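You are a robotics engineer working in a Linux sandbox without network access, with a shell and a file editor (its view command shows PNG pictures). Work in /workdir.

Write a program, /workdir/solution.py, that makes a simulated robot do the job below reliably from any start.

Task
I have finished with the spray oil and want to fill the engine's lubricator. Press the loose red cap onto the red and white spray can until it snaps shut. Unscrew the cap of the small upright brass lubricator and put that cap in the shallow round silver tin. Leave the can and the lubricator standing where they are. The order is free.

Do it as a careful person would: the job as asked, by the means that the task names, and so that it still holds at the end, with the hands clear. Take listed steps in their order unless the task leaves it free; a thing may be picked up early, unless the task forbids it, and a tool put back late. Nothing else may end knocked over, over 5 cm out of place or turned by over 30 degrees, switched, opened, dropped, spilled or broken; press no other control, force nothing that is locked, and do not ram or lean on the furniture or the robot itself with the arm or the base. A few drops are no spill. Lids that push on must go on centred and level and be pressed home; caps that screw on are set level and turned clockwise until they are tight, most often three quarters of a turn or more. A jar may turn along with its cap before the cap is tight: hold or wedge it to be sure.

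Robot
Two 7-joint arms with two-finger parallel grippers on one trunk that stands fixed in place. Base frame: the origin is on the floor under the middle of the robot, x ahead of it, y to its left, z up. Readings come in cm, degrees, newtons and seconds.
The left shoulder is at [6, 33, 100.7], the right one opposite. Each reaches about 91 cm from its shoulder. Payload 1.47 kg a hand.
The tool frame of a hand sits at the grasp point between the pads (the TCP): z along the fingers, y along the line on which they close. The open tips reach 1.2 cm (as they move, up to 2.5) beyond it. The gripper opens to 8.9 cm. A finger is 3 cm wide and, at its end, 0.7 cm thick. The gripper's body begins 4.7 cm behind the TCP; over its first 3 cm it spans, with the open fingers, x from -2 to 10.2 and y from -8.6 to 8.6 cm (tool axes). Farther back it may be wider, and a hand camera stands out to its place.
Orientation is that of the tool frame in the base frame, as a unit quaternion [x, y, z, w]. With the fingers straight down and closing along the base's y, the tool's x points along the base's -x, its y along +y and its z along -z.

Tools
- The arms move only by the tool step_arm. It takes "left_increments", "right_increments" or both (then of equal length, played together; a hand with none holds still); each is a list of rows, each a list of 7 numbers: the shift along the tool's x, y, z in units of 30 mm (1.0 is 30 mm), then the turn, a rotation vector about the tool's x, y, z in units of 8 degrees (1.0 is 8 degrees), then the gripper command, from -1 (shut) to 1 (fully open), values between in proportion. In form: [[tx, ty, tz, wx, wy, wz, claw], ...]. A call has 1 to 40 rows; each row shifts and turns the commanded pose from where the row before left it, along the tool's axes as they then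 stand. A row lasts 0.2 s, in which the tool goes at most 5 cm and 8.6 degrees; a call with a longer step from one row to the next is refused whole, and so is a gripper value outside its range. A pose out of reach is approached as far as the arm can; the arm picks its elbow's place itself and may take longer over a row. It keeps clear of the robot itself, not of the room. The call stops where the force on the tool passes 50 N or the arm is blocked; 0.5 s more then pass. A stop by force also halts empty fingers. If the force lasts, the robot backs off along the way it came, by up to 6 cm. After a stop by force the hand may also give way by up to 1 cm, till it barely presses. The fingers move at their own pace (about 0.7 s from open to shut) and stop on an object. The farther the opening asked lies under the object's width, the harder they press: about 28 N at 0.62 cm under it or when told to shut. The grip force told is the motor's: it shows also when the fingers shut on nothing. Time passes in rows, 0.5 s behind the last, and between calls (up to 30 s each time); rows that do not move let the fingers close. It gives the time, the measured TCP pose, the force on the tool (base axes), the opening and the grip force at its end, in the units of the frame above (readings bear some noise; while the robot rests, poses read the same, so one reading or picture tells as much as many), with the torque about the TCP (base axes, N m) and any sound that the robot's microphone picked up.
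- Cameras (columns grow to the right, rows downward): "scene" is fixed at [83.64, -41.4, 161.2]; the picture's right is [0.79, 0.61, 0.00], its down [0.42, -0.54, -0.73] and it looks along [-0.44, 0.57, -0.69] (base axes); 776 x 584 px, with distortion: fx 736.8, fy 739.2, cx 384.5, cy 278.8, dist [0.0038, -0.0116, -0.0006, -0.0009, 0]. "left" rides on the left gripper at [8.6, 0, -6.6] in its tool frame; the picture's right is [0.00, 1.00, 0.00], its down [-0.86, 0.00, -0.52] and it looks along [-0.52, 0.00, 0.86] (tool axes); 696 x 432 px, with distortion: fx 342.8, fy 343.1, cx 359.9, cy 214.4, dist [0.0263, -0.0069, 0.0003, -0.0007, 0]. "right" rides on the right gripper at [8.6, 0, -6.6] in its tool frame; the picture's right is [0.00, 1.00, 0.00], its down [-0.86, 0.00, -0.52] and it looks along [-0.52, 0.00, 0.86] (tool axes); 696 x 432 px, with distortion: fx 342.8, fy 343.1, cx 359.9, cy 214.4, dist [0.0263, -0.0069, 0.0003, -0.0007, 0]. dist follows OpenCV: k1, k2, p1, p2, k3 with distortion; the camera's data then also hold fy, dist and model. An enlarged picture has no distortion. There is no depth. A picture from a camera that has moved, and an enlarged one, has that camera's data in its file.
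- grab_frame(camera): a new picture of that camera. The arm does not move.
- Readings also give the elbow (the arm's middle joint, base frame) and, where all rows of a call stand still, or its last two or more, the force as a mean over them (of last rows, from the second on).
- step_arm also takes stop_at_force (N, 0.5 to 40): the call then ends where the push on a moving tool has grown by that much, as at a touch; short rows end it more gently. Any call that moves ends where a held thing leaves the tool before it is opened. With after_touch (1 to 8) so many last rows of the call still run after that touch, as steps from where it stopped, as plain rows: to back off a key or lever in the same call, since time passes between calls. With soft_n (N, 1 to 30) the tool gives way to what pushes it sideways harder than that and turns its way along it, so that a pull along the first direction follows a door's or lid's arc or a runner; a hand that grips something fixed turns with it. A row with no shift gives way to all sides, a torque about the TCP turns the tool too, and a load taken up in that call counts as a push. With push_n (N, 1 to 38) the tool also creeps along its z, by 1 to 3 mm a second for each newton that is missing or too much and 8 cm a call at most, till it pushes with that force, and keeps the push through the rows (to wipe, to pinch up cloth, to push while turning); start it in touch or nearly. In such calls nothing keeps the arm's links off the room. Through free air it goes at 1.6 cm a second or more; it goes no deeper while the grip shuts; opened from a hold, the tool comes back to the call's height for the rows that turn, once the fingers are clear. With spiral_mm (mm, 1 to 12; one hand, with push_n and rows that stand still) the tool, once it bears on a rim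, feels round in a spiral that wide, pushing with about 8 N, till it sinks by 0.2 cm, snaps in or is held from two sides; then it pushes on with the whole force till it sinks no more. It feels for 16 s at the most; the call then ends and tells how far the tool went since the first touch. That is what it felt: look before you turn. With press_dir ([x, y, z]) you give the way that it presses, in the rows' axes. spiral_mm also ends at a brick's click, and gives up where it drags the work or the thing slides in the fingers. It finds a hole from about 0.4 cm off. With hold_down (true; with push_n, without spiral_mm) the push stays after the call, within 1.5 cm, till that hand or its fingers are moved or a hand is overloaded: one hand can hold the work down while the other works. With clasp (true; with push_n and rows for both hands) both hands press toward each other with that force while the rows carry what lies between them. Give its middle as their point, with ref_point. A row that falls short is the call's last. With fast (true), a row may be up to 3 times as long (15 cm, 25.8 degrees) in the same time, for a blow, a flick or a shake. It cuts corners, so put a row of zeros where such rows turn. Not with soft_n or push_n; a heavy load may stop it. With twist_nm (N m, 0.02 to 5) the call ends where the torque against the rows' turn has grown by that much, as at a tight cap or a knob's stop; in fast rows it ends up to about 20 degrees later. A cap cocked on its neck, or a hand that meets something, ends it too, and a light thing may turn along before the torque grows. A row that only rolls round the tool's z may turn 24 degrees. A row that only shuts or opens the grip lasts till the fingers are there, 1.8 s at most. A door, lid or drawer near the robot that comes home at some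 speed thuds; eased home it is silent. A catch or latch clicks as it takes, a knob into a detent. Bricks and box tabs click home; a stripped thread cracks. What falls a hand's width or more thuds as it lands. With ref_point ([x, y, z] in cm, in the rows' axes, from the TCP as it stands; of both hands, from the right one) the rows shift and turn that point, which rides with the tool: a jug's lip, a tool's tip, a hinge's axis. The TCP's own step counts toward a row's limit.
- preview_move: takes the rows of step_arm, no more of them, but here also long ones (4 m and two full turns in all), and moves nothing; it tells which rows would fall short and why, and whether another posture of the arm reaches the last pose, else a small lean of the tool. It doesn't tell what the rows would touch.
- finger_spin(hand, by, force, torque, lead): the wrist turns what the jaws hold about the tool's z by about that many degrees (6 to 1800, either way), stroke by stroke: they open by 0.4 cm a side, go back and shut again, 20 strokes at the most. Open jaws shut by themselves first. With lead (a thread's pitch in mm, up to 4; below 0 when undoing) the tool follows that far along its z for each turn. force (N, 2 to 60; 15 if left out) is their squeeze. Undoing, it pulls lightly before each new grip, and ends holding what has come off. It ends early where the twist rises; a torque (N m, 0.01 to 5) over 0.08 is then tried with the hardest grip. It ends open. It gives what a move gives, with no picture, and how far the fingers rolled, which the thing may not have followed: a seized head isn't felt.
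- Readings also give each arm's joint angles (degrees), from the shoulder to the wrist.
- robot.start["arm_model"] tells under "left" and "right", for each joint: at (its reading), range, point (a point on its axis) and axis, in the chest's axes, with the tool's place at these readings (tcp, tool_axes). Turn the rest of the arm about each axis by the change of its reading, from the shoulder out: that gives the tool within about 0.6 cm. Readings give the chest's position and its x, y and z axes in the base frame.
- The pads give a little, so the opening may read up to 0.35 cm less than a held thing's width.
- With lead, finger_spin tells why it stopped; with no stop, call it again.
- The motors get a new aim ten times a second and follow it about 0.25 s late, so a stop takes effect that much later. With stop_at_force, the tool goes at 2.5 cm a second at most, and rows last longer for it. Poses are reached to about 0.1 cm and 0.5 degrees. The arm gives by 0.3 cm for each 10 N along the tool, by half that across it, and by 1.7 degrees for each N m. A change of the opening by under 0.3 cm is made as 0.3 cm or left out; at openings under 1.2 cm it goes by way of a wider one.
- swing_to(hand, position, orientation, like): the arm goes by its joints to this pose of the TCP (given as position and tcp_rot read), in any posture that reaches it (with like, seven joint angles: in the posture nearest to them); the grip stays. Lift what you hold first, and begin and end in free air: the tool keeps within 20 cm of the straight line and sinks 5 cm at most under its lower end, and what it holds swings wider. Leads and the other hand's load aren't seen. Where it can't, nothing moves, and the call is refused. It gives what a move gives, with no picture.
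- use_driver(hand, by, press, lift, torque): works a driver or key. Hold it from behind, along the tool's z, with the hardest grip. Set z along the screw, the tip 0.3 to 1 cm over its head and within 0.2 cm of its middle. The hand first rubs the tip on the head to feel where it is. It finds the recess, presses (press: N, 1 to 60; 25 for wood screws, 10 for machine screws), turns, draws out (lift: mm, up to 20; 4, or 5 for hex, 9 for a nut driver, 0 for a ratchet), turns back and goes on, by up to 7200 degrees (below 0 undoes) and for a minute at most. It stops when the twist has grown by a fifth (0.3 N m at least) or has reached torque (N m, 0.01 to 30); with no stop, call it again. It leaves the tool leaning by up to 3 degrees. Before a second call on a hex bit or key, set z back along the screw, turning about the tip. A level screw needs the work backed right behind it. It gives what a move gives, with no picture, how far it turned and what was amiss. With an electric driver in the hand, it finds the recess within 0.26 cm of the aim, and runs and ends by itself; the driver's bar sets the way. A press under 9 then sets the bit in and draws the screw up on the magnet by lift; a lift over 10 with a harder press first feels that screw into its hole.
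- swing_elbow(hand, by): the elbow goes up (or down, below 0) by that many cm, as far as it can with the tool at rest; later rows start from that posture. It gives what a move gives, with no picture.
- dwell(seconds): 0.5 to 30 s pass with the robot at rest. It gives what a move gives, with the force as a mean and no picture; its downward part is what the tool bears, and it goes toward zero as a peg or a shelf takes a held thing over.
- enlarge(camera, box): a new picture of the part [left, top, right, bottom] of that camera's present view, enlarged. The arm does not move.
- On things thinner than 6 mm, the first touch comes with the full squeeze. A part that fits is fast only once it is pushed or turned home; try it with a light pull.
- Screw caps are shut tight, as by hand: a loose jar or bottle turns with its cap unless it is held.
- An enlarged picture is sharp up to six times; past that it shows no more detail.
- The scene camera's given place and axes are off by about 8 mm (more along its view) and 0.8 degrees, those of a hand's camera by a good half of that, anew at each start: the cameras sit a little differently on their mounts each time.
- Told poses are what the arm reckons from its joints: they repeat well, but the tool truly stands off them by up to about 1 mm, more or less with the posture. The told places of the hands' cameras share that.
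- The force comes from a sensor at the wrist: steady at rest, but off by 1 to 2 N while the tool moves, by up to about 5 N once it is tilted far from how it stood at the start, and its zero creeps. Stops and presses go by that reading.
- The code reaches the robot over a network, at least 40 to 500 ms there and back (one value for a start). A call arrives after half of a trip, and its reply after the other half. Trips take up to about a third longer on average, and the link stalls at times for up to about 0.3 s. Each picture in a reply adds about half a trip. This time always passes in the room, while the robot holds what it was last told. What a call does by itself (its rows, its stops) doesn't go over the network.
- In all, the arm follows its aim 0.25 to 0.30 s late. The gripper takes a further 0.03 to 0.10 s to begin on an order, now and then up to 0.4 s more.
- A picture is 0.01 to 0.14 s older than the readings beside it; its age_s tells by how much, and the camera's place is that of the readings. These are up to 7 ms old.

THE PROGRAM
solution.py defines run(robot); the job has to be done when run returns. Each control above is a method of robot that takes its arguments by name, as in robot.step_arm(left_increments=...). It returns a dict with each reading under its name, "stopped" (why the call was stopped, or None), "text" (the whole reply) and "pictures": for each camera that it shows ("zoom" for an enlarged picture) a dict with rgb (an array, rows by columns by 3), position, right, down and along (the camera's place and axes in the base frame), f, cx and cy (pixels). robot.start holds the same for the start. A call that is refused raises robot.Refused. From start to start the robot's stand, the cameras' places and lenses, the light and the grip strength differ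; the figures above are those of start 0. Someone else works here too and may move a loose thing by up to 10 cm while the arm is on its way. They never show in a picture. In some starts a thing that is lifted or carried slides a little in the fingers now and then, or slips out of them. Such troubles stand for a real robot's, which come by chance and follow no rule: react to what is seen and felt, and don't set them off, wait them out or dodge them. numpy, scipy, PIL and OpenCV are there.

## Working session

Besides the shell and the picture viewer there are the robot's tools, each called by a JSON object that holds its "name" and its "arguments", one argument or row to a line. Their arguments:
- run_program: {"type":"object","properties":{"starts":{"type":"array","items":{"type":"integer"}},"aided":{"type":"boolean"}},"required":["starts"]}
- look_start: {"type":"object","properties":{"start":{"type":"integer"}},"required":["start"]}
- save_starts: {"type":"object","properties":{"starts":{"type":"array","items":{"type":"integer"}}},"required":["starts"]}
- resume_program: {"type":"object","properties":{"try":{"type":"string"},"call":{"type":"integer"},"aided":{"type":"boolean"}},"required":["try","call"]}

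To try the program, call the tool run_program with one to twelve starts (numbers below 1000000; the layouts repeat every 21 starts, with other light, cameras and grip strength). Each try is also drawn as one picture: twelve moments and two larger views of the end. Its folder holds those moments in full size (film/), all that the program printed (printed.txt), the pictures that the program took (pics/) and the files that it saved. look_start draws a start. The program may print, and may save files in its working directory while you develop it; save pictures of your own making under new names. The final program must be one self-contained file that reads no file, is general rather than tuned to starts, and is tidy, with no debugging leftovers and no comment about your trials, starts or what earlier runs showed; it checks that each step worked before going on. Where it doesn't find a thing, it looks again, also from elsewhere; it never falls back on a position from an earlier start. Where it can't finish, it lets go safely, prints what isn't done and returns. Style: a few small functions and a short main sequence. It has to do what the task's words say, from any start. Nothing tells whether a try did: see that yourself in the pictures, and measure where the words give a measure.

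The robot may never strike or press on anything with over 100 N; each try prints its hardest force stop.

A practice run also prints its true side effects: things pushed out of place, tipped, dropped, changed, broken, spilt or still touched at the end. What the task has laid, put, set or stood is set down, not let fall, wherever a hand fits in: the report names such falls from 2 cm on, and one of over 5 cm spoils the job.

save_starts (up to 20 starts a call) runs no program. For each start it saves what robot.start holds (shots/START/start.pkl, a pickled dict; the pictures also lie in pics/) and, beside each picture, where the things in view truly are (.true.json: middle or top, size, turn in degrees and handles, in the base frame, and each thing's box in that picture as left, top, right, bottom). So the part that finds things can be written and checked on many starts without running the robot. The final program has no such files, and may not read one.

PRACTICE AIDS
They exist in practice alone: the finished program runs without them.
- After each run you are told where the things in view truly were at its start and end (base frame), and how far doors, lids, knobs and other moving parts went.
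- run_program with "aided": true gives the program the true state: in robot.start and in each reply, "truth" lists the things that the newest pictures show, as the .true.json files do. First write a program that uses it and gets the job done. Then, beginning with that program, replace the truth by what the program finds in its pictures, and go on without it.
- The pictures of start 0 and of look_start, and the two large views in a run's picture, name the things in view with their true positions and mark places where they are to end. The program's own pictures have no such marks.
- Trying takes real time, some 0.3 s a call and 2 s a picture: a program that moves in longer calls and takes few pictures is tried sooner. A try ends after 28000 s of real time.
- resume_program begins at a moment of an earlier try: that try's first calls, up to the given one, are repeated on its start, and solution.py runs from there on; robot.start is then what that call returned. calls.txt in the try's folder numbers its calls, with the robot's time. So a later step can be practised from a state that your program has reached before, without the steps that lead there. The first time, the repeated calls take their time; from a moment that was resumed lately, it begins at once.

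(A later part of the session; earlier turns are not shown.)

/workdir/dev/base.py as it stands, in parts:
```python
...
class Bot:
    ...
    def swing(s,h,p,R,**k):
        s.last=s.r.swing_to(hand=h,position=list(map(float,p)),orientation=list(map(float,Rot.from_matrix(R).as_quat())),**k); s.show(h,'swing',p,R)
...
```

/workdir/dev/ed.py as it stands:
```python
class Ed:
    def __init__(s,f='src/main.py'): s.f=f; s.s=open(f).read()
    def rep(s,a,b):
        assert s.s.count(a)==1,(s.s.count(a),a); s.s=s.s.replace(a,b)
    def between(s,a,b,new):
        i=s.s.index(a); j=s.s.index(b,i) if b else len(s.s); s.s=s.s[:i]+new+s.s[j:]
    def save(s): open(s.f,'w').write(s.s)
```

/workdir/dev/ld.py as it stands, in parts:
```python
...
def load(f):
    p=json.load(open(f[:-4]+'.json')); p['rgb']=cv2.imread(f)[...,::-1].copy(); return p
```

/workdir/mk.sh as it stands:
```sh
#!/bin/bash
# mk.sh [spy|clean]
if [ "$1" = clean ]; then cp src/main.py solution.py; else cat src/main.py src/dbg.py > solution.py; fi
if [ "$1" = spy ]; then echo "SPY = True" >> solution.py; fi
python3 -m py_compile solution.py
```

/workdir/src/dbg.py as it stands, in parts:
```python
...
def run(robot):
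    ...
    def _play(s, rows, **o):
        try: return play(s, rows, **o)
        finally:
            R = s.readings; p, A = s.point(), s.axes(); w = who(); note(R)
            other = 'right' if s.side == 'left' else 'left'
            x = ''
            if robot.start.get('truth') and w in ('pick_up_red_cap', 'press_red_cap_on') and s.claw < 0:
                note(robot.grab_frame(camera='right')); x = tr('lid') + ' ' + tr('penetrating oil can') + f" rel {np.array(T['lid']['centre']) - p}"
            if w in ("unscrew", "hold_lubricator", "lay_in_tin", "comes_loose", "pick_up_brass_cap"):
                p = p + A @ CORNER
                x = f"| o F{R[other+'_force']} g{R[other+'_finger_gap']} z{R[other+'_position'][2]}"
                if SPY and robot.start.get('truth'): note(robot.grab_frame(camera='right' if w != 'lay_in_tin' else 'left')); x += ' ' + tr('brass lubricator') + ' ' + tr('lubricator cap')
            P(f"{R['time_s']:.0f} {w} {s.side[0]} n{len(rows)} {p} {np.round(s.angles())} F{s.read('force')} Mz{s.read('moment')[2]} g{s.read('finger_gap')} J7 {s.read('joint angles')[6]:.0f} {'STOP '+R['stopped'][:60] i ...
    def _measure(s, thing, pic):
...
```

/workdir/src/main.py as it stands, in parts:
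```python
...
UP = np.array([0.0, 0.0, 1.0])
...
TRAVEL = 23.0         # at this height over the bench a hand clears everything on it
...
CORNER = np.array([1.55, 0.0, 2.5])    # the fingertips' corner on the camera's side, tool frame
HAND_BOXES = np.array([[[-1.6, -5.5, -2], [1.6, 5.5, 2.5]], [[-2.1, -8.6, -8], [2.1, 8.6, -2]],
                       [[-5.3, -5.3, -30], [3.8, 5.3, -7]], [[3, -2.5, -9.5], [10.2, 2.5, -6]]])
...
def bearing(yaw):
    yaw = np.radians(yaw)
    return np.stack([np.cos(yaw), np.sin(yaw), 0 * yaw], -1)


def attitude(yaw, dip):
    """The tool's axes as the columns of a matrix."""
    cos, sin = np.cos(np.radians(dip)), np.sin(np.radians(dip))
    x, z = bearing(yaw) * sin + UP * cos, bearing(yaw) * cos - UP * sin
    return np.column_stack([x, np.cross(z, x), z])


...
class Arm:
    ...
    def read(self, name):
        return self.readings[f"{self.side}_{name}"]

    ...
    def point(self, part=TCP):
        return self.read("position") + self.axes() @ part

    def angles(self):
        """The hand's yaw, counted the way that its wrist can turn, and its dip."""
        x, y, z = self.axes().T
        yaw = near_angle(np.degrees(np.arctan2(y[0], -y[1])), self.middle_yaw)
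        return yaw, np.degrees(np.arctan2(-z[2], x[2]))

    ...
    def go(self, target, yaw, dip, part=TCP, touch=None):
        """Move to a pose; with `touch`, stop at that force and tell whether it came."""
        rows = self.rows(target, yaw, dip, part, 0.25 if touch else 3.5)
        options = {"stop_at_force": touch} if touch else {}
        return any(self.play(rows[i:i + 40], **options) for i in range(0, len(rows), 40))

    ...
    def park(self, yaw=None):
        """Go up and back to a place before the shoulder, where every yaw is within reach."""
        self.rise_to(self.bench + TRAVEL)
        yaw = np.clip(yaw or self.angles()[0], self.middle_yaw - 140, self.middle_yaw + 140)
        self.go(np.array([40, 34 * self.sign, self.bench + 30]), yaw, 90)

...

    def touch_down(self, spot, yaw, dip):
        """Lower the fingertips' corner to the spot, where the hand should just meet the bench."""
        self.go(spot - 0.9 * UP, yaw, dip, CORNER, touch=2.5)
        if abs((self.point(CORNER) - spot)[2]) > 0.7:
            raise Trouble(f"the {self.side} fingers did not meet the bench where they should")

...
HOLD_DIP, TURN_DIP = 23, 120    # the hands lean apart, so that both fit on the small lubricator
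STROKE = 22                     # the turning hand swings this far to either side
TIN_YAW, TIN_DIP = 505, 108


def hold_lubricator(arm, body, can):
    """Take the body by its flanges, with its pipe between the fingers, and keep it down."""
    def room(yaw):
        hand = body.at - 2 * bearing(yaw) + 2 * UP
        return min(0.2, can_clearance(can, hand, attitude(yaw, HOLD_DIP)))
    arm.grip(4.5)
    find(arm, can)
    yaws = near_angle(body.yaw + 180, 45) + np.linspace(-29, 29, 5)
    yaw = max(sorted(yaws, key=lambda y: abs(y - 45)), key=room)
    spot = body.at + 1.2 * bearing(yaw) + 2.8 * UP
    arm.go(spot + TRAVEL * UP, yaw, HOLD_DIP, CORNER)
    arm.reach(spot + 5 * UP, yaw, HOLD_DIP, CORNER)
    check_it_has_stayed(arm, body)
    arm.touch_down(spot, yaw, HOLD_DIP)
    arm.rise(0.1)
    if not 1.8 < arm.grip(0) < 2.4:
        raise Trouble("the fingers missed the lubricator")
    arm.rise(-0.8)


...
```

```bash
cd /workdir && for s in 2 6 14; do echo == $s; grep -n "hold_lub" runs/018_start$s/log.txt | cut -c1-175 | head -24; done
```

```text
== 2
62:125 hold_lubricator r n1 [ 39.16 -35.34 115.47] [-125.   90.] F[0.5, 0.3, 0.3] Mz0.0 g4.44 J7 133  snap | o F[0.3, 0.2, -0.3] g8.88 z118.04
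68:147 hold_lubricator r n26 [ 62.97  15.91 113.73] [62. 23.] F[0.5, 0.1, 0.4] Mz0.06 g4.44 J7 -8  snap | o F[0.1, 0.1, -0.4] g8.88 z118.05
69:149 hold_lubricator r n6 [62.84 16.07 95.83] [62. 23.] F[0.6, 0.0, 0.5] Mz0.1 g4.44 J7 -11  snap | o F[0.4, 0.0, -0.4] g8.88 z118.05
70:155 hold_lubricator r n24 [63.03 15.82 90.82] [62. 23.] F[0.6, 0.5, 0.9] Mz0.05 g4.44 J7 -14 STOP stopped in row 23 (right hand): the force on the tool change snap | o F[0.
71:156 hold_lubricator r n1 [63.   15.83 90.88] [62. 23.] F[0.4, 0.2, 0.4] Mz0.03 g4.44 J7 -14  snap | o F[0.1, 0.2, -0.3] g8.88 z118.05
72:157 hold_lubricator r n1 [62.99 15.85 90.91] [62. 23.] F[0.6, 0.2, 0.3] Mz0.03 g2.16 J7 -15  snap | o F[0.2, 0.3, -0.3] g8.88 z118.05
73:158 hold_lubricator r n1 [62.99 15.89 90.91] [62. 22.] F[0.4, 0.5, 0.4] Mz0.05 g2.16 J7 -15 STOP stopped in row 1 (right hand): the arm was blocked (forearm  snap | o F[0.3
103:231 hold_lubricator r n1 [ 40.74 -32.64 115.67] [62. 90.] F[0.5, 0.7, -0.1] Mz0.01 g4.49 J7 -28  snap | o F[0.6, 0.2, -0.4] g8.88 z117.97
106:244 hold_lubricator r n27 [ 63.03  15.91 113.95] [57. 23.] F[0.9, 0.0, 0.0] Mz0.12 g4.49 J7 0  snap | o F[0.6, 0.2, -0.3] g8.88 z117.98
107:246 hold_lubricator r n6 [62.95 16.02 95.83] [57. 23.] F[0.3, 0.3, 0.1] Mz0.02 g4.49 J7 -29  snap | o F[0.4, -0.1, -0.5] g8.88 z117.98
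108:253 hold_lubricator r n24 [63.19 16.03 91.53] [56. 22.] F[0.0, 0.0, 2.1] Mz0.01 g4.49 J7 -39 STOP stopped in row 24 (right hand): the arm was blocked (forearm snap | o F[0
137:322 hold_lubricator r n1 [ 40.92 -32.68 115.47] [56. 90.] F[0.5, 0.4, -0.2] Mz0.0 g4.49 J7 -32  snap | o F[0.5, 0.4, -0.4] g8.88 z117.99
140:335 hold_lubricator r n27 [ 62.97  16.04 113.8 ] [56. 23.] F[0.6, -0.1, -0.1] Mz0.07 g4.49 J7 -29  snap | o F[0.5, 0.2, -0.5] g8.88 z118.0
141:337 hold_lubricator r n6 [62.99 15.97 95.78] [56. 23.] F[0.3, 0.3, 0.2] Mz0.01 g4.49 J7 -37  snap | o F[0.6, 0.3, -0.5] g8.88 z118.0
142:343 hold_lubricator r n24 [63.26 16.09 91.57] [56. 22.] F[0.8, 0.4, -0.6] Mz0.06 g4.49 J7 -40 STOP stopped in row 24 (right hand): the arm was blocked (forearm snap | o F[
173:412 hold_lubricator r n1 [ 40.86 -32.69 115.49] [56. 90.] F[0.3, 0.2, -0.3] Mz-0.01 g4.49 J7 -31  snap | o F[0.5, 0.0, -0.6] g8.88 z118.11
176:425 hold_lubricator r n27 [ 63.11  15.83 113.82] [56. 23.] F[0.9, 0.1, -0.2] Mz0.1 g4.49 J7 -32  snap | o F[0.5, 0.0, -0.5] g8.88 z118.11
177:427 hold_lubricator r n6 [63.06 15.92 95.87] [56. 23.] F[0.8, 0.3, -0.2] Mz0.06 g4.49 J7 -40  snap | o F[0.4, -0.1, -0.7] g8.88 z118.11
178:433 hold_lubricator r n24 [63.31 16.04 91.5 ] [56. 22.] F[0.5, 0.0, 0.0] Mz0.05 g4.49 J7 -43 STOP stopped in row 23 (right hand): the arm was blocked (forearm snap | o F[0
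208:500 hold_lubricator r n1 [ 40.7  -32.63 115.62] [56. 90.] F[0.1, 0.0, -0.1] Mz0.0 g4.49 J7 -32  snap | o F[0.2, 0.2, -0.5] g8.88 z118.05
211:514 hold_lubricator r n27 [ 63.08  15.89 113.77] [56. 23.] F[0.3, -0.4, -0.1] Mz0.07 g4.49 J7 -32  snap | o F[0.1, -0.2, -0.6] g8.88 z118.05
212:516 hold_lubricator r n6 [63.   15.96 95.78] [56. 23.] F[0.9, -0.5, -0.7] Mz0.13 g4.49 J7 -40  snap | o F[0.1, 0.0, -0.4] g8.88 z118.05
213:522 hold_lubricator r n24 [63.14 16.05 91.43] [56. 22.] F[0.3, -0.3, -0.2] Mz0.05 g4.49 J7 -42 STOP stopped in row 24 (right hand): the arm was blocked (forearm snap | o F
214:523 hold_lubricator r n1 [63.01 16.06 91.51] [56. 22.] F[0.5, -0.2, -0.2] Mz0.07 g4.49 J7 -42  snap | o F[-0.1, 0.1, -0.7] g8.88 z118.0
== 6
62:131 hold_lubricator r n1 [ 39.09 -35.23 115.45] [-125.   90.] F[0.1, 0.0, 0.0] Mz0.0 g4.51 J7 135  snap | o F[0.1, 0.1, 0.0] g8.88 z117.91
67:152 hold_lubricator r n26 [ 57.93  16.15 113.76] [61. 23.] F[0.2, -0.7, 0.1] Mz0.08 g4.51 J7 17  snap | o F[0.1, 0.1, 0.1] g8.88 z117.93
68:154 hold_lubricator r n6 [58.   16.14 95.89] [61. 23.] F[0.3, -0.7, 0.1] Mz0.09 g4.51 J7 -16  snap | o F[0.1, -0.1, 0.1] g8.88 z117.93
69:160 hold_lubricator r n25 [58.74 15.84 91.71] [60. 22.] F[0.5, -0.1, -0.9] Mz0.09 g4.51 J7 -28 STOP stopped in row 25 (right hand): the arm was blocked (forearm snap | o F[
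98:231 hold_lubricator r n1 [ 40.88 -32.63 115.8 ] [60. 90.] F[-0.2, 0.1, 0.2] Mz0.0 g4.51 J7 -29  snap | o F[0.3, -0.1, 0.1] g8.88 z117.93
101:244 hold_lubricator r n26 [ 58.13  16.05 113.91] [60. 23.] F[0.1, -0.4, -0.1] Mz0.07 g4.51 J7 -21  snap | o F[0.1, -0.1, 0.0] g8.88 z117.93
102:246 hold_lubricator r n6 [58.03 16.11 95.66] [60. 23.] F[0.0, -0.4, -0.1] Mz0.05 g4.51 J7 -31  snap | o F[0.1, 0.0, -0.1] g8.88 z117.93
103:252 hold_lubricator r n24 [58.27 16.09 91.71] [60. 22.] F[0.2, -0.5, -0.2] Mz0.07 g4.51 J7 -34 STOP stopped in row 24 (right hand): the arm was blocked (forearm snap | o F
135:325 hold_lubricator r n1 [ 40.76 -32.7  115.56] [60. 90.] F[-0.3, 0.4, -0.1] Mz0.0 g4.51 J7 -32  snap | o F[0.3, -0.1, -0.1] g8.88 z118.07
138:338 hold_lubricator r n27 [ 58.14  16.06 113.78] [60. 23.] F[-0.5, -0.3, -0.6] Mz-0.01 g4.51 J7 -28  snap | o F[0.2, -0.2, -0.1] g8.88 z118.07
139:340 hold_lubricator r n6 [58.05 15.98 95.66] [60. 23.] F[-0.1, -0.2, -0.6] Mz0.02 g4.51 J7 -38  snap | o F[0.2, -0.2, -0.1] g8.88 z118.07
140:346 hold_lubricator r n24 [58.45 16.14 91.5 ] [60. 22.] F[-0.2, -0.6, -0.6] Mz0.04 g4.51 J7 -41 STOP stopped in row 24 (right hand): the arm was blocked (forearm snap | o 
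170:417 hold_lubricator r n1 [ 40.84 -32.72 115.33] [60. 90.] F[0.0, 0.2, -0.3] Mz0.01 g4.51 J7 -33  snap | o F[0.2, 0.0, 0.0] g8.88 z118.08
173:429 hold_lubricator r n27 [ 58.05  15.99 113.86] [60. 23.] F[0.3, -0.3, -0.4] Mz0.07 g4.51 J7 -37  snap | o F[0.0, -0.2, 0.1] g8.88 z118.08
174:431 hold_lubricator r n6 [57.91 16.13 95.85] [60. 23.] F[0.2, -0.2, -0.3] Mz0.06 g4.51 J7 -46  snap | o F[0.1, -0.1, 0.1] g8.88 z118.09
175:438 hold_lubricator r n25 [58.28 15.97 91.31] [60. 22.] F[0.0, -0.1, -0.4] Mz0.02 g4.51 J7 -50 STOP stopped in row 25 (right hand): the arm was blocked (forearm snap | o F
176:439 hold_lubricator r n1 [58.29 15.96 91.28] [60. 22.] F[0.1, 0.0, -0.7] Mz0.05 g4.51 J7 -49  snap | o F[0.2, -0.2, 0.1] g8.88 z118.09
177:440 hold_lubricator r n1 [58.26 15.96 91.29] [60. 22.] F[0.1, -0.1, -0.2] Mz0.05 g2.16 J7 -50  snap | o F[0.2, -0.3, 0.0] g8.88 z118.08
178:442 hold_lubricator r n1 [58.35 16.01 92.73] [60. 21.] F[0.0, -0.1, -1.4] Mz0.02 g2.16 J7 -49 STOP stopped in row 1 (right hand): the arm was blocked (forearm  snap | o F[
209:517 hold_lubricator r n1 [ 40.76 -32.64 115.35] [60. 90.] F[-0.4, 0.6, -0.2] Mz0.0 g4.47 J7 -36  snap | o F[0.1, -0.3, 0.1] g8.88 z118.1
212:530 hold_lubricator r n28 [ 58.73  15.92 113.96] [51. 23.] F[-0.3, 0.3, -0.4] Mz-0.02 g4.47 J7 -35  snap | o F[-0.1, -0.4, 0.2] g8.88 z118.1
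213:532 hold_lubricator r n6 [58.62 16.01 95.64] [51. 23.] F[-0.1, 0.3, -0.5] Mz-0.01 g4.47 J7 -52  snap | o F[0.0, -0.3, 0.3] g8.88 z118.1
214:538 hold_lubricator r n24 [58.56 16.   90.76] [51. 23.] F[-0.1, -0.1, 0.2] Mz0.0 g4.47 J7 -59 STOP stopped in row 23 (right hand): the force on the tool change snap | o F[
215:539 hold_lubricator r n1 [58.69 15.97 90.86] [51. 23.] F[-0.3, 0.1, -0.5] Mz-0.03 g4.47 J7 -59  snap | o F[-0.2, -0.3, 0.4] g8.88 z118.1
== 14
62:138 hold_lubricator r n1 [ 39.1  -35.24 115.49] [-125.   90.] F[0.3, 0.1, 0.3] Mz-0.01 g4.44 J7 131  snap | o F[0.3, -0.1, 0.3] g8.89 z118.04
68:160 hold_lubricator r n26 [ 58.17  21.08 113.88] [61. 23.] F[-0.7, 1.0, -0.2] Mz-0.15 g4.44 J7 -14  snap | o F[0.3, -0.1, 0.1] g8.89 z118.08
69:162 hold_lubricator r n6 [58.15 21.04 95.79] [61. 23.] F[0.7, 1.4, 0.1] Mz-0.04 g4.44 J7 -65  snap | o F[0.5, -0.3, 0.2] g8.89 z118.07
70:168 hold_lubricator r n24 [58.09 20.94 90.73] [61. 23.] F[0.7, 0.5, 0.9] Mz0.01 g4.44 J7 -71 STOP stopped in row 23 (right hand): the force on the tool change snap | o F[0.
71:170 hold_lubricator r n1 [58.07 20.94 90.81] [61. 23.] F[0.4, 0.8, 0.3] Mz-0.02 g4.44 J7 -71  snap | o F[0.4, -0.3, 0.2] g8.89 z118.07
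72:171 hold_lubricator r n1 [58.09 20.93 90.83] [61. 23.] F[0.8, 0.5, 0.1] Mz0.01 g2.16 J7 -71  snap | o F[0.3, -0.4, 0.2] g8.89 z118.07
73:172 hold_lubricator r n1 [58.09 20.97 90.84] [61. 23.] F[-1.0, -1.5, 9.6] Mz-0.05 g2.16 J7 -71  snap | o F[0.4, -0.3, 0.2] g8.89 z118.09
```

View /workdir/runs/018_start2/film.png

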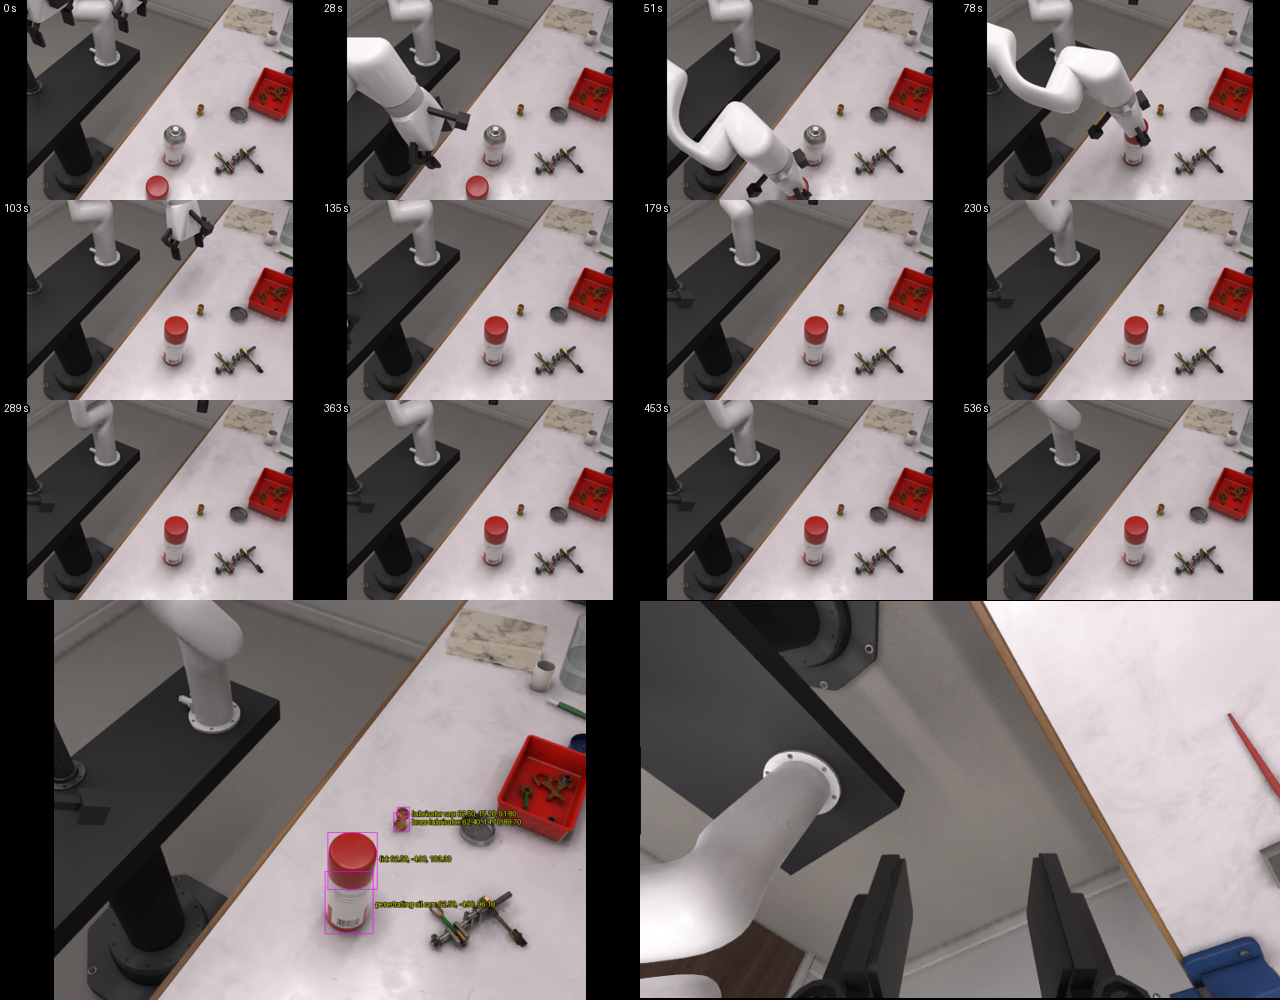

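```bash
cd /workdir && sed -n 95,125p runs/018_start6/calls.txt | tr '\n' ';'; sed -n 58,70p runs/018_start6/log.txt | cut -c1-110; python3 - <<'E'
import pickle
s=pickle.load(open('shots/6/start.pkl','rb')); m=s['arm_model']['right']
for k,v in m.items(): print(k,v)
E
```

```text
95 161.3 s step_arm;96 162.4 s step_arm;97 163.6 s step_arm;98 166.5 s step_arm;99 170.3 s step_arm;100 171.4 s step_arm;101 180.2 s step_arm;102 182.3 s step_arm;103 182.6 s grab_frame;104 183.3 s enlarge;105 186.4 s step_arm;106 186.7 s grab_frame;107 187.4 s enlarge;108 192.1 s step_arm;109 192.4 s grab_frame;110 193.2 s enlarge;111 196.2 s step_arm;112 196.5 s grab_frame;113 197.2 s enlarge;114 200.4 s step_arm;115 200.7 s grab_frame;116 201.4 s enlarge;117 202.9 s enlarge;118 204.3 s enlarge;119 206.1 s enlarge;120 209.5 s step_arm;121 218.4 s step_arm;122 219.4 s step_arm;123 221.8 s step_arm;124 222.1 s grab_frame;125 223.1 s enlarge;   measure tin [0.94] True [69.51 20.95 87.95] 0 misfit 0.019
126 locate l n4 [ 52.98  20.14 110.92] [490. 112.] F[0.1, -0.1, 0.1] Mz-0.02 g8.88 J7 140   
   measure lubricator [1.0] True [57.42 15.06 87.95] 269 misfit 0.012
130 take_cap_off l n6 [ 40.01  34.04 117.93] [485.  90.] F[0.2, -0.2, -0.3] Mz-0.01 g8.88 J7 136   
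131 hold_lubricator r n1 [ 39.09 -35.23 115.45] [-125.   90.] F[0.1, 0.0, 0.0] Mz0.0 g4.51 J7 135  snap | o F[
132 search r n1 [ 39.99 -33.97 117.96] [-125.   90.] F[0.0, -0.1, 0.0] Mz-0.01 g4.51 J7 135  snap 
141 search r n40 [ 40.03 -33.95 117.99] [156.  90.] F[0.3, 0.0, 0.0] Mz0.0 g4.51 J7 -103  snap 
143 search r n6 [ 48.13 -18.09 119.94] [165. 100.] F[0.2, -0.3, -0.1] Mz-0.01 g4.51 J7 -108  snap 
   measure spray can [1.0] True [57.66 -4.9  87.99] -5 misfit 0.005
152 hold_lubricator r n26 [ 57.93  16.15 113.76] [61. 23.] F[0.2, -0.7, 0.1] Mz0.08 g4.51 J7 17  snap | o F[0.
154 hold_lubricator r n6 [58.   16.14 95.89] [61. 23.] F[0.3, -0.7, 0.1] Mz0.09 g4.51 J7 -16  snap | o F[0.1, 
160 hold_lubricator r n25 [58.74 15.84 91.71] [60. 22.] F[0.5, -0.1, -0.9] Mz0.09 g4.51 J7 -28 STOP stopped in
161 withdraw l n1 [ 39.97  34.01 117.94] [485.  90.] F[0.1, -0.1, 0.2] Mz-0.01 g8.88 J7 136   
at [65.44, -22.35, -24.59, 98.25, -9.31, 102.1, -139.49]
range [[-175.0, 175.0], [-116.0, 118.0], [-175.0, 175.0], [-3.0, 181.0], [-175.0, 175.0], [-95.0, 178.0], [-175.0, 175.0]]
point [[6.0, -33.0, 0.0], [6.0, -33.0, 0.0], [1.37, -43.13, 27.1], [5.19, -40.03, 28.91], [30.24, -20.25, 43.57], [30.24, -20.25, 43.57], [36.01, -15.32, 33.87]]
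axis [[0.0, 0.0, 1.0], [-0.9095, 0.4156, 0.0], [-0.1581, -0.3459, 0.9249], [-0.6672, 0.7279, 0.1582], [0.7431, 0.6355, 0.2095], [-0.65, 0.76, 0.0], [-0.0001, -0.0001, -1.0]]
slides [False, False, False, False, False, False, False]
tcp [36.01, -15.32, 18.89]
tool_axes [[-1.0, -0.0004, 0.0001], [-0.0004, 1.0, -0.0001], [-0.0001, -0.0001, -1.0]]
```

```bash
cd /workdir && grep -n " 14[0-9]\.[0-9] s" runs/018_start6/calls.txt | tr '\n' ';'; cat > dev/fk.py <<'E'
import sys,pickle; sys.path.insert(0,'/workdir/dev'); sys.path.insert(0,'/workdir/src')
from main import *
np.set_printoptions(precision=1,suppress=True,linewidth=200)
M=pickle.load(open('/workdir/shots/6/start.pkl','rb'))['arm_model']
def fk(side,q):
    m=M[side]; P=np.array(m['point'],float); A=np.array(m['axis'],float); t=np.array(m['tcp'],float); X=np.array(m['tool_axes'],float)
    for i in range(7):
        R=Rotation.from_rotvec(A[i]*(q[i]-m['at'][i]),degrees=True).as_matrix(); c=P[i].copy()
        P[i+1:]=(P[i+1:]-c)@R.T+c; A[i+1:]=A[i+1:]@R.T; t=R@(t-c)+c; X=X@R.T
    return t+100.7*UP,X.T,P+100.7*UP
def ik(side,p,R,q0,fix=None):
    def f(q):
        t,X,P=fk(side,q); r=np.r_[t-p,Rotation.from_matrix(X.T@R).as_rotvec(degrees=True),(q-q0)*1e-3]
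        return r if fix is None else np.r_[r,q[fix[0]]-fix[1]]
    rg=np.array(M[side]['range']).T
    s=least_squares(f,np.clip(q0,rg[0]+1,rg[1]-1),bounds=rg); return s.x,s.cost
E
python3 - <<'E'
import sys; sys.path.insert(0,'/workdir/dev')
from fk import *
for b in ([57.5,15,88],[62.5,15,88],[57.5,20,88]):
    R=attitude(61,23); p=np.array(b)+1.2*bearing(61)+2.8*UP-R@CORNER
    q=np.array([64.8, 29.0, -27.3, 108.5, 131.8, 31.8, -133.2]); print(b)
    for j5 in (170,150,130,110,90,70,50,30,10):
        q,c=ik('right',p,R,q,(4,j5)); t,X,P=fk('right',q); print(q,round(c,2),'elbow',P[3],'wrist',P[4])
E
```

```text
87:87 140.9 s step_arm;88:88 143.0 s step_arm;89:89 143.3 s grab_frame;90:90 144.1 s enlarge;[57.5, 15, 88]
[  38.5   27.3    8.8  107.1  166.2   21.7 -175. ] 49.84 elbow [ 19.6 -21.1 124.4] wrist [ 39.4   1.5 106.1]
[   9.9   33.4   35.9  103.5  149.1   16.2 -175. ] 3.58 elbow [ 24.9 -26.6 122.8] wrist [ 44.5  -2.3 106.8]
[  38.9   28.     0.4  105.6  130.3   27.2 -142.9] 0.56 elbow [ 20.3 -21.4 124.1] wrist [ 43.6  -2.3 106.1]
[   2.1   39.6   45.8   96.5  110.8    8.1 -144.5] 14.88 elbow [ 27.3 -28.5 120.9] wrist [ 47.6  -2.7 108.4]
[ -11.    60.6   74.3   91.7   90.   -13.3 -145.7] 23.96 elbow [ 32.7 -33.  113.8] wrist [ 49.3  -2.5 109. ]
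[ -15.1   80.7   93.4   96.5   69.2  -32.3 -144.5] 14.86 elbow [ 35.2 -35.4 105.7] wrist [ 47.6  -2.7 108.4]
[ -14.4   99.2  104.3  105.6   49.7  -47.9 -142.8] 0.55 elbow [ 35.5 -35.3  97.3] wrist [ 43.6  -2.3 106.1]
[-17.   72.6  80.1 115.1  30.  -32.6 -96.3] 0.0 elbow [ 34.5 -36.3 108.6] wrist [ 39.2  -2.4 100.8]
[-14.3  61.6  67.8 117.8  10.  -29.3 -67.2] 0.0 elbow [ 33.1 -34.9 112.9] wrist [39.  -4.  97.3]
[62.5, 15, 88]
[  37.1   32.8    8.8   98.7  165.4   19.1 -175. ] 76.31 elbow [ 21.7 -20.2 122.5] wrist [ 42.7   2.5 105.8]
[  12.3   38.4   33.6   95.4  148.3   13.5 -175. ] 14.12 elbow [ 26.5 -25.6 121. ] wrist [ 47.3  -1.3 106.5]
[  -1.2   48.7   51.2   89.2  130.     4.6 -171.6] 0.0 elbow [ 30.3 -29.4 117.6] wrist [ 51.1  -3.3 106.9]
[   1.5   47.2   48.3   89.   110.3    5.3 -149.6] 2.82 elbow [ 29.8 -28.5 118. ] wrist [ 50.7  -2.5 107. ]
[  -8.7   65.7   74.2   84.9   90.   -13.7 -150.8] 6.57 elbow [ 33.7 -32.2 111.4] wrist [ 52.1  -2.4 107.6]
[ -12.3   83.2   92.7   89.    69.7  -30.2 -149.6] 2.81 elbow [ 35.5 -34.  104.4] wrist [ 50.7  -2.5 107. ]
[ -14.7   79.6   86.7  100.2   50.   -29.1 -124.4] 0.0 elbow [ 35.3 -35.3 105.7] wrist [ 46.   -1.9 103.9]
[-14.1  69.2  74.7 105.6  30.  -23.3 -94. ] 0.0 elbow [ 34.3 -34.9 109.8] wrist [ 44.1  -2.5 100.5]
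[-12.6  63.8  65.9 108.   10.  -21.7 -69.1] 0.0 elbow [ 33.6 -34.3 111.7] wrist [43.9 -3.8 97.5]
[57.5, 20, 88]
[  41.8   33.1    8.    97.4  166.9   17.8 -175. ] 34.78 elbow [ 20.7 -18.9 122.4] wrist [ 40.4   5.3 106.3]
[  17.4   39.    32.8   93.3  149.6   12.1 -175. ] 0.83 elbow [ 26.  -23.8 120.7] wrist [ 45.5   2.  106.8]
[  46.3   33.9   -3.3   96.1  130.4   23.3 -138.3] 1.19 elbow [ 20.5 -18.3 122.1] wrist [ 43.5   2.9 106.1]
[  15.    43.9   38.9   85.9  110.7    4.6 -140.8] 14.48 elbow [ 27.6 -23.8 119. ] wrist [ 47.2   3.3 108.2]
[   2.3   61.1   67.8   80.9   90.   -13.9 -142.4] 21.54 elbow [ 32.4 -27.1 113.1] wrist [ 48.6   3.8 108.7]
[  -3.6   77.1   87.9   85.9   69.3  -29.9 -140.8] 14.47 elbow [ 34.9 -29.6 107.1] wrist [ 47.2   3.3 108.2]
[  -5.7   93.5  100.6   96.1   49.6  -44.2 -138.3] 1.19 elbow [ 35.7 -30.8  99.9] wrist [ 43.5   2.9 106.1]
[ -6.9  71.3  76.4 106.5  30.  -32.3 -93. ] 0.0 elbow [ 34.6 -31.3 108.9] wrist [ 39.1   2.5 100.4]
[ -3.   60.3  61.8 109.4  10.  -28.8 -61.8] 0.0 elbow [ 32.9 -29.8 113. ] wrist [39.1  0.7 96.7]
```

```bash
cd /workdir && grep -n " 1[34][0-9]\.[0-9] s" runs/018_start2/calls.txt | tr '\n' ';'; cat > dev/x1.py <<'E'

def run(robot):
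    np.set_printoptions(precision=1, suppress=True, linewidth=200)
    R = dict(robot.start); R.update(robot.step_arm(right_increments=[[0]*6+[0.0]]))
    robot.start.update(R); robot.start["pictures"] = {s: robot.grab_frame(camera=s)["pictures"][s] for s in ("left","right")}
    a = Arm(robot, "right", R); a.claw = 0.0
    def show(t): print(t, a.point(), np.round(a.angles()), np.array(a.read("joint angles")), a.read("elbow"), R["stopped"])
    show("start")
    b = np.array(BODY); yaw = 61; spot = b + 1.2*bearing(yaw) + 2.8*UP
    q = Rotation.from_matrix(attitude(yaw, 23)).as_quat().tolist()
    def down():
        for h in (23, 14, 5):
            a.go(spot + h*UP, yaw, 23, CORNER); show(h)
        a.go(spot + 1*UP, yaw, 23, CORNER, touch=3); show("low")
    a.go(np.array([45., 0, 122]), 61, 90); show("via")
    R.update(robot.swing_to(hand="right", position=[48, 8, 122], orientation=q, like=[60, 20, -25, 110, 130, 40, -130])); show("swing")
    down()
    a.go(spot + 5*UP, yaw, 23, CORNER); show(5)
    R.update(robot.swing_elbow(hand="right", by=10)); show("elbow")
    a.go(spot + 1*UP, yaw, 23, CORNER, touch=3); show("low")
    a.go(spot + 23*UP, yaw, 23, CORNER); show("up")
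    a.park(); show("park")
    a.park(155); a.go(np.array([48., -18, 120]), 165, 100); show("search")
    a.go(np.array([52., 12, 113]), 61, 85); show("old path")
    down()
E
(cat src/main.py dev/x1.py; echo "BODY=[62.5,15,88]") > solution.py
```

```text
87:87 134.6 s step_arm;88:88 135.6 s step_arm;89:89 138.4 s step_arm;90:90 138.6 s grab_frame;91:91 139.3 s enlarge;92:92 146.9 s step_arm;93:93 149.0 s step_arm;94:94 149.3 s grab_frame;
```

{"name": "resume_program", "arguments": {
  "try": "018_start2",
  "call": 89
}}

```text
start 2: the program ran to its end; ended at 190 s after 21 calls; force stops 0; side effects: none; picture: runs/019_start2/film.png
truly, at the start (base frame, cm): penetrating oil can middle [62.5, -5.0, 96.1], turned -90.0 degrees; brass lubricator middle [62.5, 14.4, 89.7], turned -90.0 degrees; lubricator cap middle [62.5, 15.0, 91.8], turned -90.0 degrees
truly, at the end (base frame, cm): penetrating oil can middle [62.5, -4.9, 96.1], turned -90.0 degrees; brass lubricator middle [62.5, 14.4, 89.7], turned -90.0 degrees; lubricator cap middle [62.5, 15.0, 91.8], turned -90.0 degrees; nut tin middle [74.5, 21.0, 88.8], turned -90.0 degrees; connecting rod middle [76.5, 1.5, 89.0], turned -119.0 degrees; strap cap middle [81.0, 7.0, 89.7], turned -119.0 degrees; crankshaft middle [80.0, 3.5, 89.9], turned -119.0 degrees; big end nut middle [78.5, 0.3, 90.0], turned -119.0 degrees; lid middle [62.5, -4.9, 103.3], turned -91.0 degrees; big end cap middle [79.4, -0.1, 89.3], turned -119.0 degrees; eccentric rod middle [83.9, 5.4, 89.7], turned -119.0 degrees; second connecting rod middle [80.3, 31.1, 89.0], turned -76.0 degrees; odd bearing cap middle [87.0, 4.9, 88.5], turned -122.0 degrees; second big end cap middle [79.5, 34.3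, 88.8], turned -76.0 degrees; bare eccentric middle [85.5, 29.0, 89.0], turned -40.0 degrees; red parts tray middle [82.0, 35.0, 90.5], turned -90.0 degrees
start [ 48. -18. 120.] [165. 100.] [ 126.   -42.5  -57.9   85.6  -49.3  111.3 -111.2] [20.0, -44.71, 124.18] None
via [ 45.2  -0.  122. ] [61. 90.] [ 59.7  22.  -33.3  47.6  13.1 113.2 -27.1] [16.12, -21.38, 126.21] None
swing [ 48.   8. 122.] [61. 23.] [  6.9 -14.8  31.8 116.4  72.6  25.9 -72.5] [2.49, -30.61, 130.21] None
23 [ 61.8  13.4 113.4] [61. 23.] [ 11.1  19.5  33.4  94.3  65.4  13.1 -82. ] [19.1, -27.51, 126.89] None
14 [ 61.7  13.4 104.4] [61. 23.] [   4.6   28.2   43.8   95.6   89.5    6.4 -113.5] [22.82, -28.01, 124.69] None
5 [61.7 13.5 95.3] [61. 23.] [   7.2   36.2   39.7   93.6  114.9    9.  -143.5] [25.99, -27.11, 121.9] None
low [61.6 13.5 91.3] [61. 23.] [   8.6   39.8   36.8   93.2  121.    12.  -151.7] [27.29, -26.6, 120.51] None
5 [61.6 13.5 95.3] [61. 23.] [   7.4   36.    39.3   93.7  116.     9.4 -144.6] [25.91, -27.11, 122.0] None
elbow [61.6 13.5 95.4] [61. 23.] [  25.1   30.4   15.7   96.2  116.6   19.  -134.6] [22.78, -23.6, 123.4] None
low [61.6 13.5 91.3] [61. 23.] [  25.9   34.2   13.9   96.1  123.3   21.6 -142.4] [24.1, -22.79, 122.1] None
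up [ 61.8  13.3 113.4] [61. 23.] [ 27.6  17.4  12.7  93.4  73.8  18.8 -85. ] [17.59, -25.6, 127.1] None
park [ 40.  -34.  117.9] [61. 90.] [  8.5 -22.6  -7.4 103.6  -2.6  98.8 -59.5] [-0.3, -34.6, 129.8] None
search [ 48.  -17.9 120. ] [165. 100.] [  33.4   -8.5   -9.    89.7   -7.5   90.8 -141.1] [7.1, -33.29, 130.4] None
old path [ 51.6   9.7 113.4] [69. 86.] [ 43.9  44.1  -5.6  25.    5.8 107.7 -27. ] [23.8, -16.59, 118.1] None
23 [ 61.7  13.3 113.3] [61. 23.] [ 24.7  17.6  16.5  93.7  73.4  17.5 -85.4] [17.79, -25.91, 127.1] None
14 [ 61.6  13.6 104.4] [61. 23.] [  21.2   23.6   21.8   95.8   95.8   14.6 -111.9] [20.4, -25.3, 125.6] None
5 [61.7 13.5 95.4] [61. 23.] [  21.4   31.1   20.3   95.7  114.3   17.4 -134.6] [23.41, -24.2, 123.21] None
low [61.6 13.4 91.3] [61. 23.] [  22.5   34.7   18.2   95.8  122.2   20.1 -143. ] [24.6, -23.5, 121.91] None
```

```bash
cd /workdir && python3 - <<'E'
import sys; sys.path.insert(0,'/workdir/dev')
from fk import *
R=attitude(61,23); p=np.array([48,5,122.])
for j3 in (-30,-15,0,15,30):
    q,c=ik('right',p,R,np.array([35,-15,0,115,75,35,-65.]),(2,j3)); print(q,c,fk('right',q)[2][3])
q1,_=ik('right',p,R,np.array([35,-15,0,115,75,35,-65.]),(2,0))
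C=np.array([[x,y,z] for b in HAND_BOXES for x in b[:,0] for y in b[:,1] for z in b[:,2]])
for q0 in ([126,-42.5,-57.9,85.6,-49.3,111.3,-111.2],[33.4,-8.5,-9,89.7,-7.5,90.8,-141.1],[8.5,-22.6,-7.4,103.6,-2.6,98.8,-59.5]):
    L=[]
    for s in np.linspace(0,1,11):
        t,X,P=fk('right',np.array(q0)*(1-s)+q1*s); L.append((t,(t+C@X.T)[:,2].min()))
    print([f"{t[0]:.0f},{t[1]:.0f},{m:.0f}" for t,m in L])
E
```

```text
[ 75.8 -20.  -30.  123.5  42.9  12.5 -56.7] 0.002134162474721044 [  7.1 -39.2 129.8]
[ 58.2 -17.3 -15.  121.9  55.4  17.  -65.2] 0.0007609966237744938 [  5.1 -37.  130.2]
[ 40.5 -16.4   0.  120.8  63.2  21.2 -69.9] 0.0002093956958855457 [  3.6 -35.1 130.3]
[ 22.5 -16.9  15.  120.1  69.4  25.6 -73.1] 0.0002974653620150673 [  2.1 -33.1 130.2]
[  3.7 -19.2  30.  119.4  75.6  31.1 -75.6] 0.0010225765310304202 [  0.5 -30.7 129.9]
['48,-18,117', '44,-14,119', '41,-10,121', '37,-6,122', '35,-2,123', '34,2,124', '34,5,124', '35,7,124', '39,8,124', '43,8,122', '48,5,120']
['48,-18,117', '48,-13,116', '48,-9,115', '47,-5,115', '47,-1,115', '47,1,116', '47,4,117', '47,5,118', '47,6,118', '47,6,119', '48,5,120']
['40,-34,115', '43,-28,115', '45,-23,115', '46,-17,115', '47,-12,116', '48,-8,117', '48,-4,118', '48,-1,119', '48,2,119', '48,4,120', '48,5,120']
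```

```bash
cd /workdir && python3 - <<'E'
import sys; sys.path.insert(0,'dev')
from ed import Ed
e=Ed()
e.rep('''    def touch_down(self''','''    def swing(self, target, yaw, dip, posture):
        """Go through free air to a pose, with the joints as near to this posture as they can be."""
        turn = Rotation.from_matrix(attitude(yaw, dip)).as_quat()
        self.readings.update(self.robot.swing_to(hand=self.side, position=target, like=posture,
                                                 orientation=turn.tolist()))

    def touch_down(self''')
e.rep('''    arm.go(spot + TRAVEL * UP, yaw, HOLD_DIP, CORNER)
''','''    arm.swing([48, 5, arm.bench + 34], 60, HOLD_DIP, WRIST_UP)
    arm.go(spot + TRAVEL * UP, yaw, HOLD_DIP, CORNER)
''')
e.rep('''TIN_YAW, TIN_DIP = 505, 108
''','''TIN_YAW, TIN_DIP = 505, 108
WRIST_UP = [45, -16, -5, 120, 60, 20, -70]    # keeps the holding arm's wrist off the bench
''')
e.save()
d=Ed('src/dbg.py')
d.rep("J7 {s.read('joint angles')[6]:.0f}","J{np.round(s.read('joint angles')).astype(int).tolist() if w in ('hold_lubricator',) else round(s.read('joint angles')[6])}")
d.save()
E
./mk.sh; grep -n "lay_in\|lies_in\|take_cap\|measure tin\|measure lubricator's\|withdraw" runs/018_start14/log.txt | cut -c1-170 | tail -32;  grep -n "measure lubricator " runs/018_start2/log.txt | tail -4;  grep -n "measure lubricator's" runs/018_start2/log.txt | head -30
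```

```text
1:1 withdraw l n1 [ 34.79  18.04 121.16] [180.  90.] F[0.0, 0.1, 0.0] Mz0.0 g8.89 J7 -137   
2:3 withdraw l n5 [ 39.96  34.04 118.01] [205.  90.] F[-0.3, -0.3, 0.3] Mz0.0 g8.89 J7 -134   
3:4 withdraw r n1 [ 37.77 -10.39 120.23] [180.  90.] F[-0.3, -0.2, 0.1] Mz0.0 g8.89 J7 -143   
4:6 withdraw r n7 [ 39.99 -33.99 117.98] [155.  90.] F[0.0, 0.3, 0.1] Mz-0.01 g8.89 J7 -147   
37:85 withdraw l n1 [ 39.97  34.   118.04] [205.  90.] F[0.3, 0.0, 0.4] Mz0.01 g8.89 J7 -134   
38:86 withdraw l n1 [ 39.97  34.   118.04] [205.  90.] F[0.2, 0.0, 0.3] Mz0.01 g8.89 J7 -134   
39:88 withdraw r n1 [ 57.64   0.25 103.93] [-125.  110.] F[0.2, 0.1, 0.4] Mz0.0 g8.89 J7 149  snap 
40:89 withdraw r n3 [ 57.57   0.22 109.42] [-125.  110.] F[0.1, 0.0, 0.2] Mz-0.01 g8.89 J7 150  snap 
41:92 withdraw r n12 [ 40.   -34.01 118.  ] [-125.   90.] F[0.2, -0.2, 0.1] Mz-0.02 g8.89 J7 131  snap 
43:   measure tin [1.0] True [69.41 26.04 88.  ] 0 misfit 0.009
58:   measure tin [0.96] True [69.61 25.95 87.99] 0 misfit 0.011
61:136 take_cap_off l n5 [ 40.    33.91 118.08] [485.  90.] F[0.2, -0.6, 0.4] Mz0.01 g8.89 J7 136   
195:367 take_cap_off l n1 [57.67 20.14 98.02] [443. 120.] F[-0.1, -0.3, -0.4] Mz0.01 g2.0 J7 67   
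196:369 take_cap_off l n3 [61.61 26.82 97.89] [443. 120.] F[-0.3, -0.9, -0.5] Mz0.03 g2.0 J7 61   
197:371 withdraw r n1 [56.74 18.44 90.33] [61. 23.] F[0.5, 0.2, 0.7] Mz0.03 g4.2 J7 -71  snap 
198:374 withdraw r n6 [ 56.89  18.55 110.15] [61. 23.] F[-0.5, 0.6, 0.5] Mz-0.11 g4.2 J7 -35  snap 
199:378 withdraw r n16 [ 39.85 -33.9  117.91] [61. 89.] F[0.6, -0.2, 0.6] Mz0.0 g4.2 J7 -36  snap 
200:381 lay_in_tin l n11 [70.91 25.27 95.17] [505. 108.] F[0.0, 0.1, -0.2] Mz0.03 g2.0 J7 129   | o F[0.3, -0.1, 0.4] g4.2 z117.9
201:   measure tin [0.69] True [69.71 25.85 87.99] 0 misfit 0.038
202:384 lay_in_tin l n1 [69.01 26.17 94.06] [505. 108.] F[0.0, -0.3, -0.6] Mz0.03 g2.0 J7 127   | o F[0.1, -0.4, 0.6] g4.2 z117.89
203:390 lay_in_tin l n26 [69.1  26.44 88.41] [505. 108.] F[0.2, -0.1, 0.3] Mz0.04 g2.0 J7 122 STOP stopped in row 24 (left hand): the force on the tool changed  | o F[0.1
204:391 lay_in_tin l n1 [69.1  26.43 88.4 ] [505. 108.] F[0.2, -0.2, -0.2] Mz0.03 g2.6 J7 122   | o F[-0.2, -0.2, 0.9] g4.2 z117.9
207:   measure tin [0.95] True [69.86 25.75 87.99] 0 misfit 0.038
209:   measure lubricator's cap [1.0] True [69.63 25.91 87.99] 309 misfit 0.042
210:402 withdraw l n1 [ 64.81  29.41 110.96] [505. 108.] F[0.0, -0.4, -0.1] Mz0.05 g4.6 J7 133   
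211:405 withdraw l n8 [ 40.02  34.13 118.01] [485.  90.] F[-0.1, -0.1, -0.4] Mz0.03 g4.6 J7 143   
212:406 withdraw r n1 [ 39.83 -33.96 117.9 ] [61. 90.] F[0.7, -0.1, 0.4] Mz-0.01 g6.2 J7 -36  snap 
213:407 withdraw r n1 [ 40.04 -34.02 117.99] [61. 90.] F[0.1, 0.0, 0.7] Mz-0.01 g6.2 J7 -36  snap 
101:   measure lubricator [1.0] True [62.36 14.94 88.  ] 265 misfit 0.016
135:   measure lubricator [1.0] True [62.35 14.96 88.  ] 265 misfit 0.016
171:   measure lubricator [1.0] True [62.36 14.96 88.  ] 265 misfit 0.017
206:   measure lubricator [1.0] True [62.36 14.93 88.  ] 265 misfit 0.015
82:   measure lubricator's cap [0.72, 0.59] False [62.32 14.89 88.  ] 0 misfit 0.651
83:   measure lubricator's cap [0.72, 0.6] False [62.32 14.89 88.  ] 0 misfit 0.633
85:   measure lubricator's cap [0.72, 0.59] False [62.32 14.89 88.  ] 0 misfit 0.573
86:   measure lubricator's cap [0.72, 0.59] False [62.32 14.89 88.  ] 0 misfit 0.589
88:   measure lubricator's cap [0.72, 0.62] False [62.32 14.89 88.  ] 0 misfit 0.532
90:   measure lubricator's cap [0.85, 0.59] False [62.32 14.89 88.  ] 0 misfit 0.711
91:   measure lubricator's cap [0.85, 0.54] False [62.32 14.89 88.  ] 0 misfit 0.693
93:   measure lubricator's cap [0.72, 0.63] False [62.32 14.89 88.  ] 0 misfit 0.751
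94:   measure lubricator's cap [0.72, 0.61] False [62.32 14.89 88.  ] 0 misfit 0.638
117:   measure lubricator's cap [0.72, 0.59] False [62.36 14.88 88.  ] 0 misfit 0.644
118:   measure lubricator's cap [0.72, 0.6] False [62.36 14.88 88.  ] 0 misfit 0.643
120:   measure lubricator's cap [0.72, 0.59] False [62.36 14.88 88.  ] 0 misfit 0.586
121:   measure lubricator's cap [0.59, 0.41] False [62.36 14.88 88.  ] 0 misfit 0.801
123:   measure lubricator's cap [0.72, 0.65] False [62.36 14.88 88.  ] 0 misfit 0.605
125:   measure lubricator's cap [0.85, 0.59] False [62.36 14.88 88.  ] 0 misfit 0.732
126:   measure lubricator's cap [0.85, 0.58] False [62.36 14.88 88.  ] 0 misfit 0.708
128:   measure lubricator's cap [0.72, 0.61] False [62.36 14.88 88.  ] 0 misfit 0.623
129:   measure lubricator's cap [0.72, 0.64] False [62.36 14.88 88.  ] 0 misfit 0.829
152:   measure lubricator's cap [0.72, 0.64] False [62.36 14.94 88.  ] 0 misfit 0.792
153:   measure lubricator's cap [0.72, 0.59] False [62.36 14.94 88.  ] 0 misfit 0.652
155:   measure lubricator's cap [0.72, 0.59] False [62.36 14.94 88.  ] 0 misfit 0.571
156:   measure lubricator's cap [0.59, 0.48] False [62.36 14.94 88.  ] 0 misfit 0.795
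158:   measure lubricator's cap [0.72] False [62.36 14.94 88.  ] 0 misfit 0.909
160:   measure lubricator's cap [0.85, 0.56] False [62.36 14.94 88.  ] 0 misfit 0.700
161:   measure lubricator's cap [0.85, 0.55] False [62.36 14.94 88.  ] 0 misfit 0.709
163:   measure lubricator's cap [0.72, 0.65] False [62.36 14.94 88.  ] 0 misfit 0.784
164:   measure lubricator's cap [0.72, 0.65] False [62.36 14.94 88.  ] 0 misfit 0.808
187:   measure lubricator's cap [0.72, 0.59] False [62.35 14.96 88.  ] 0 misfit 0.652
188:   measure lubricator's cap [0.72, 0.59] False [62.35 14.96 88.  ] 0 misfit 0.641
190:   measure lubricator's cap [0.59, 0.43] False [62.35 14.96 88.  ] 0 misfit 0.791
```

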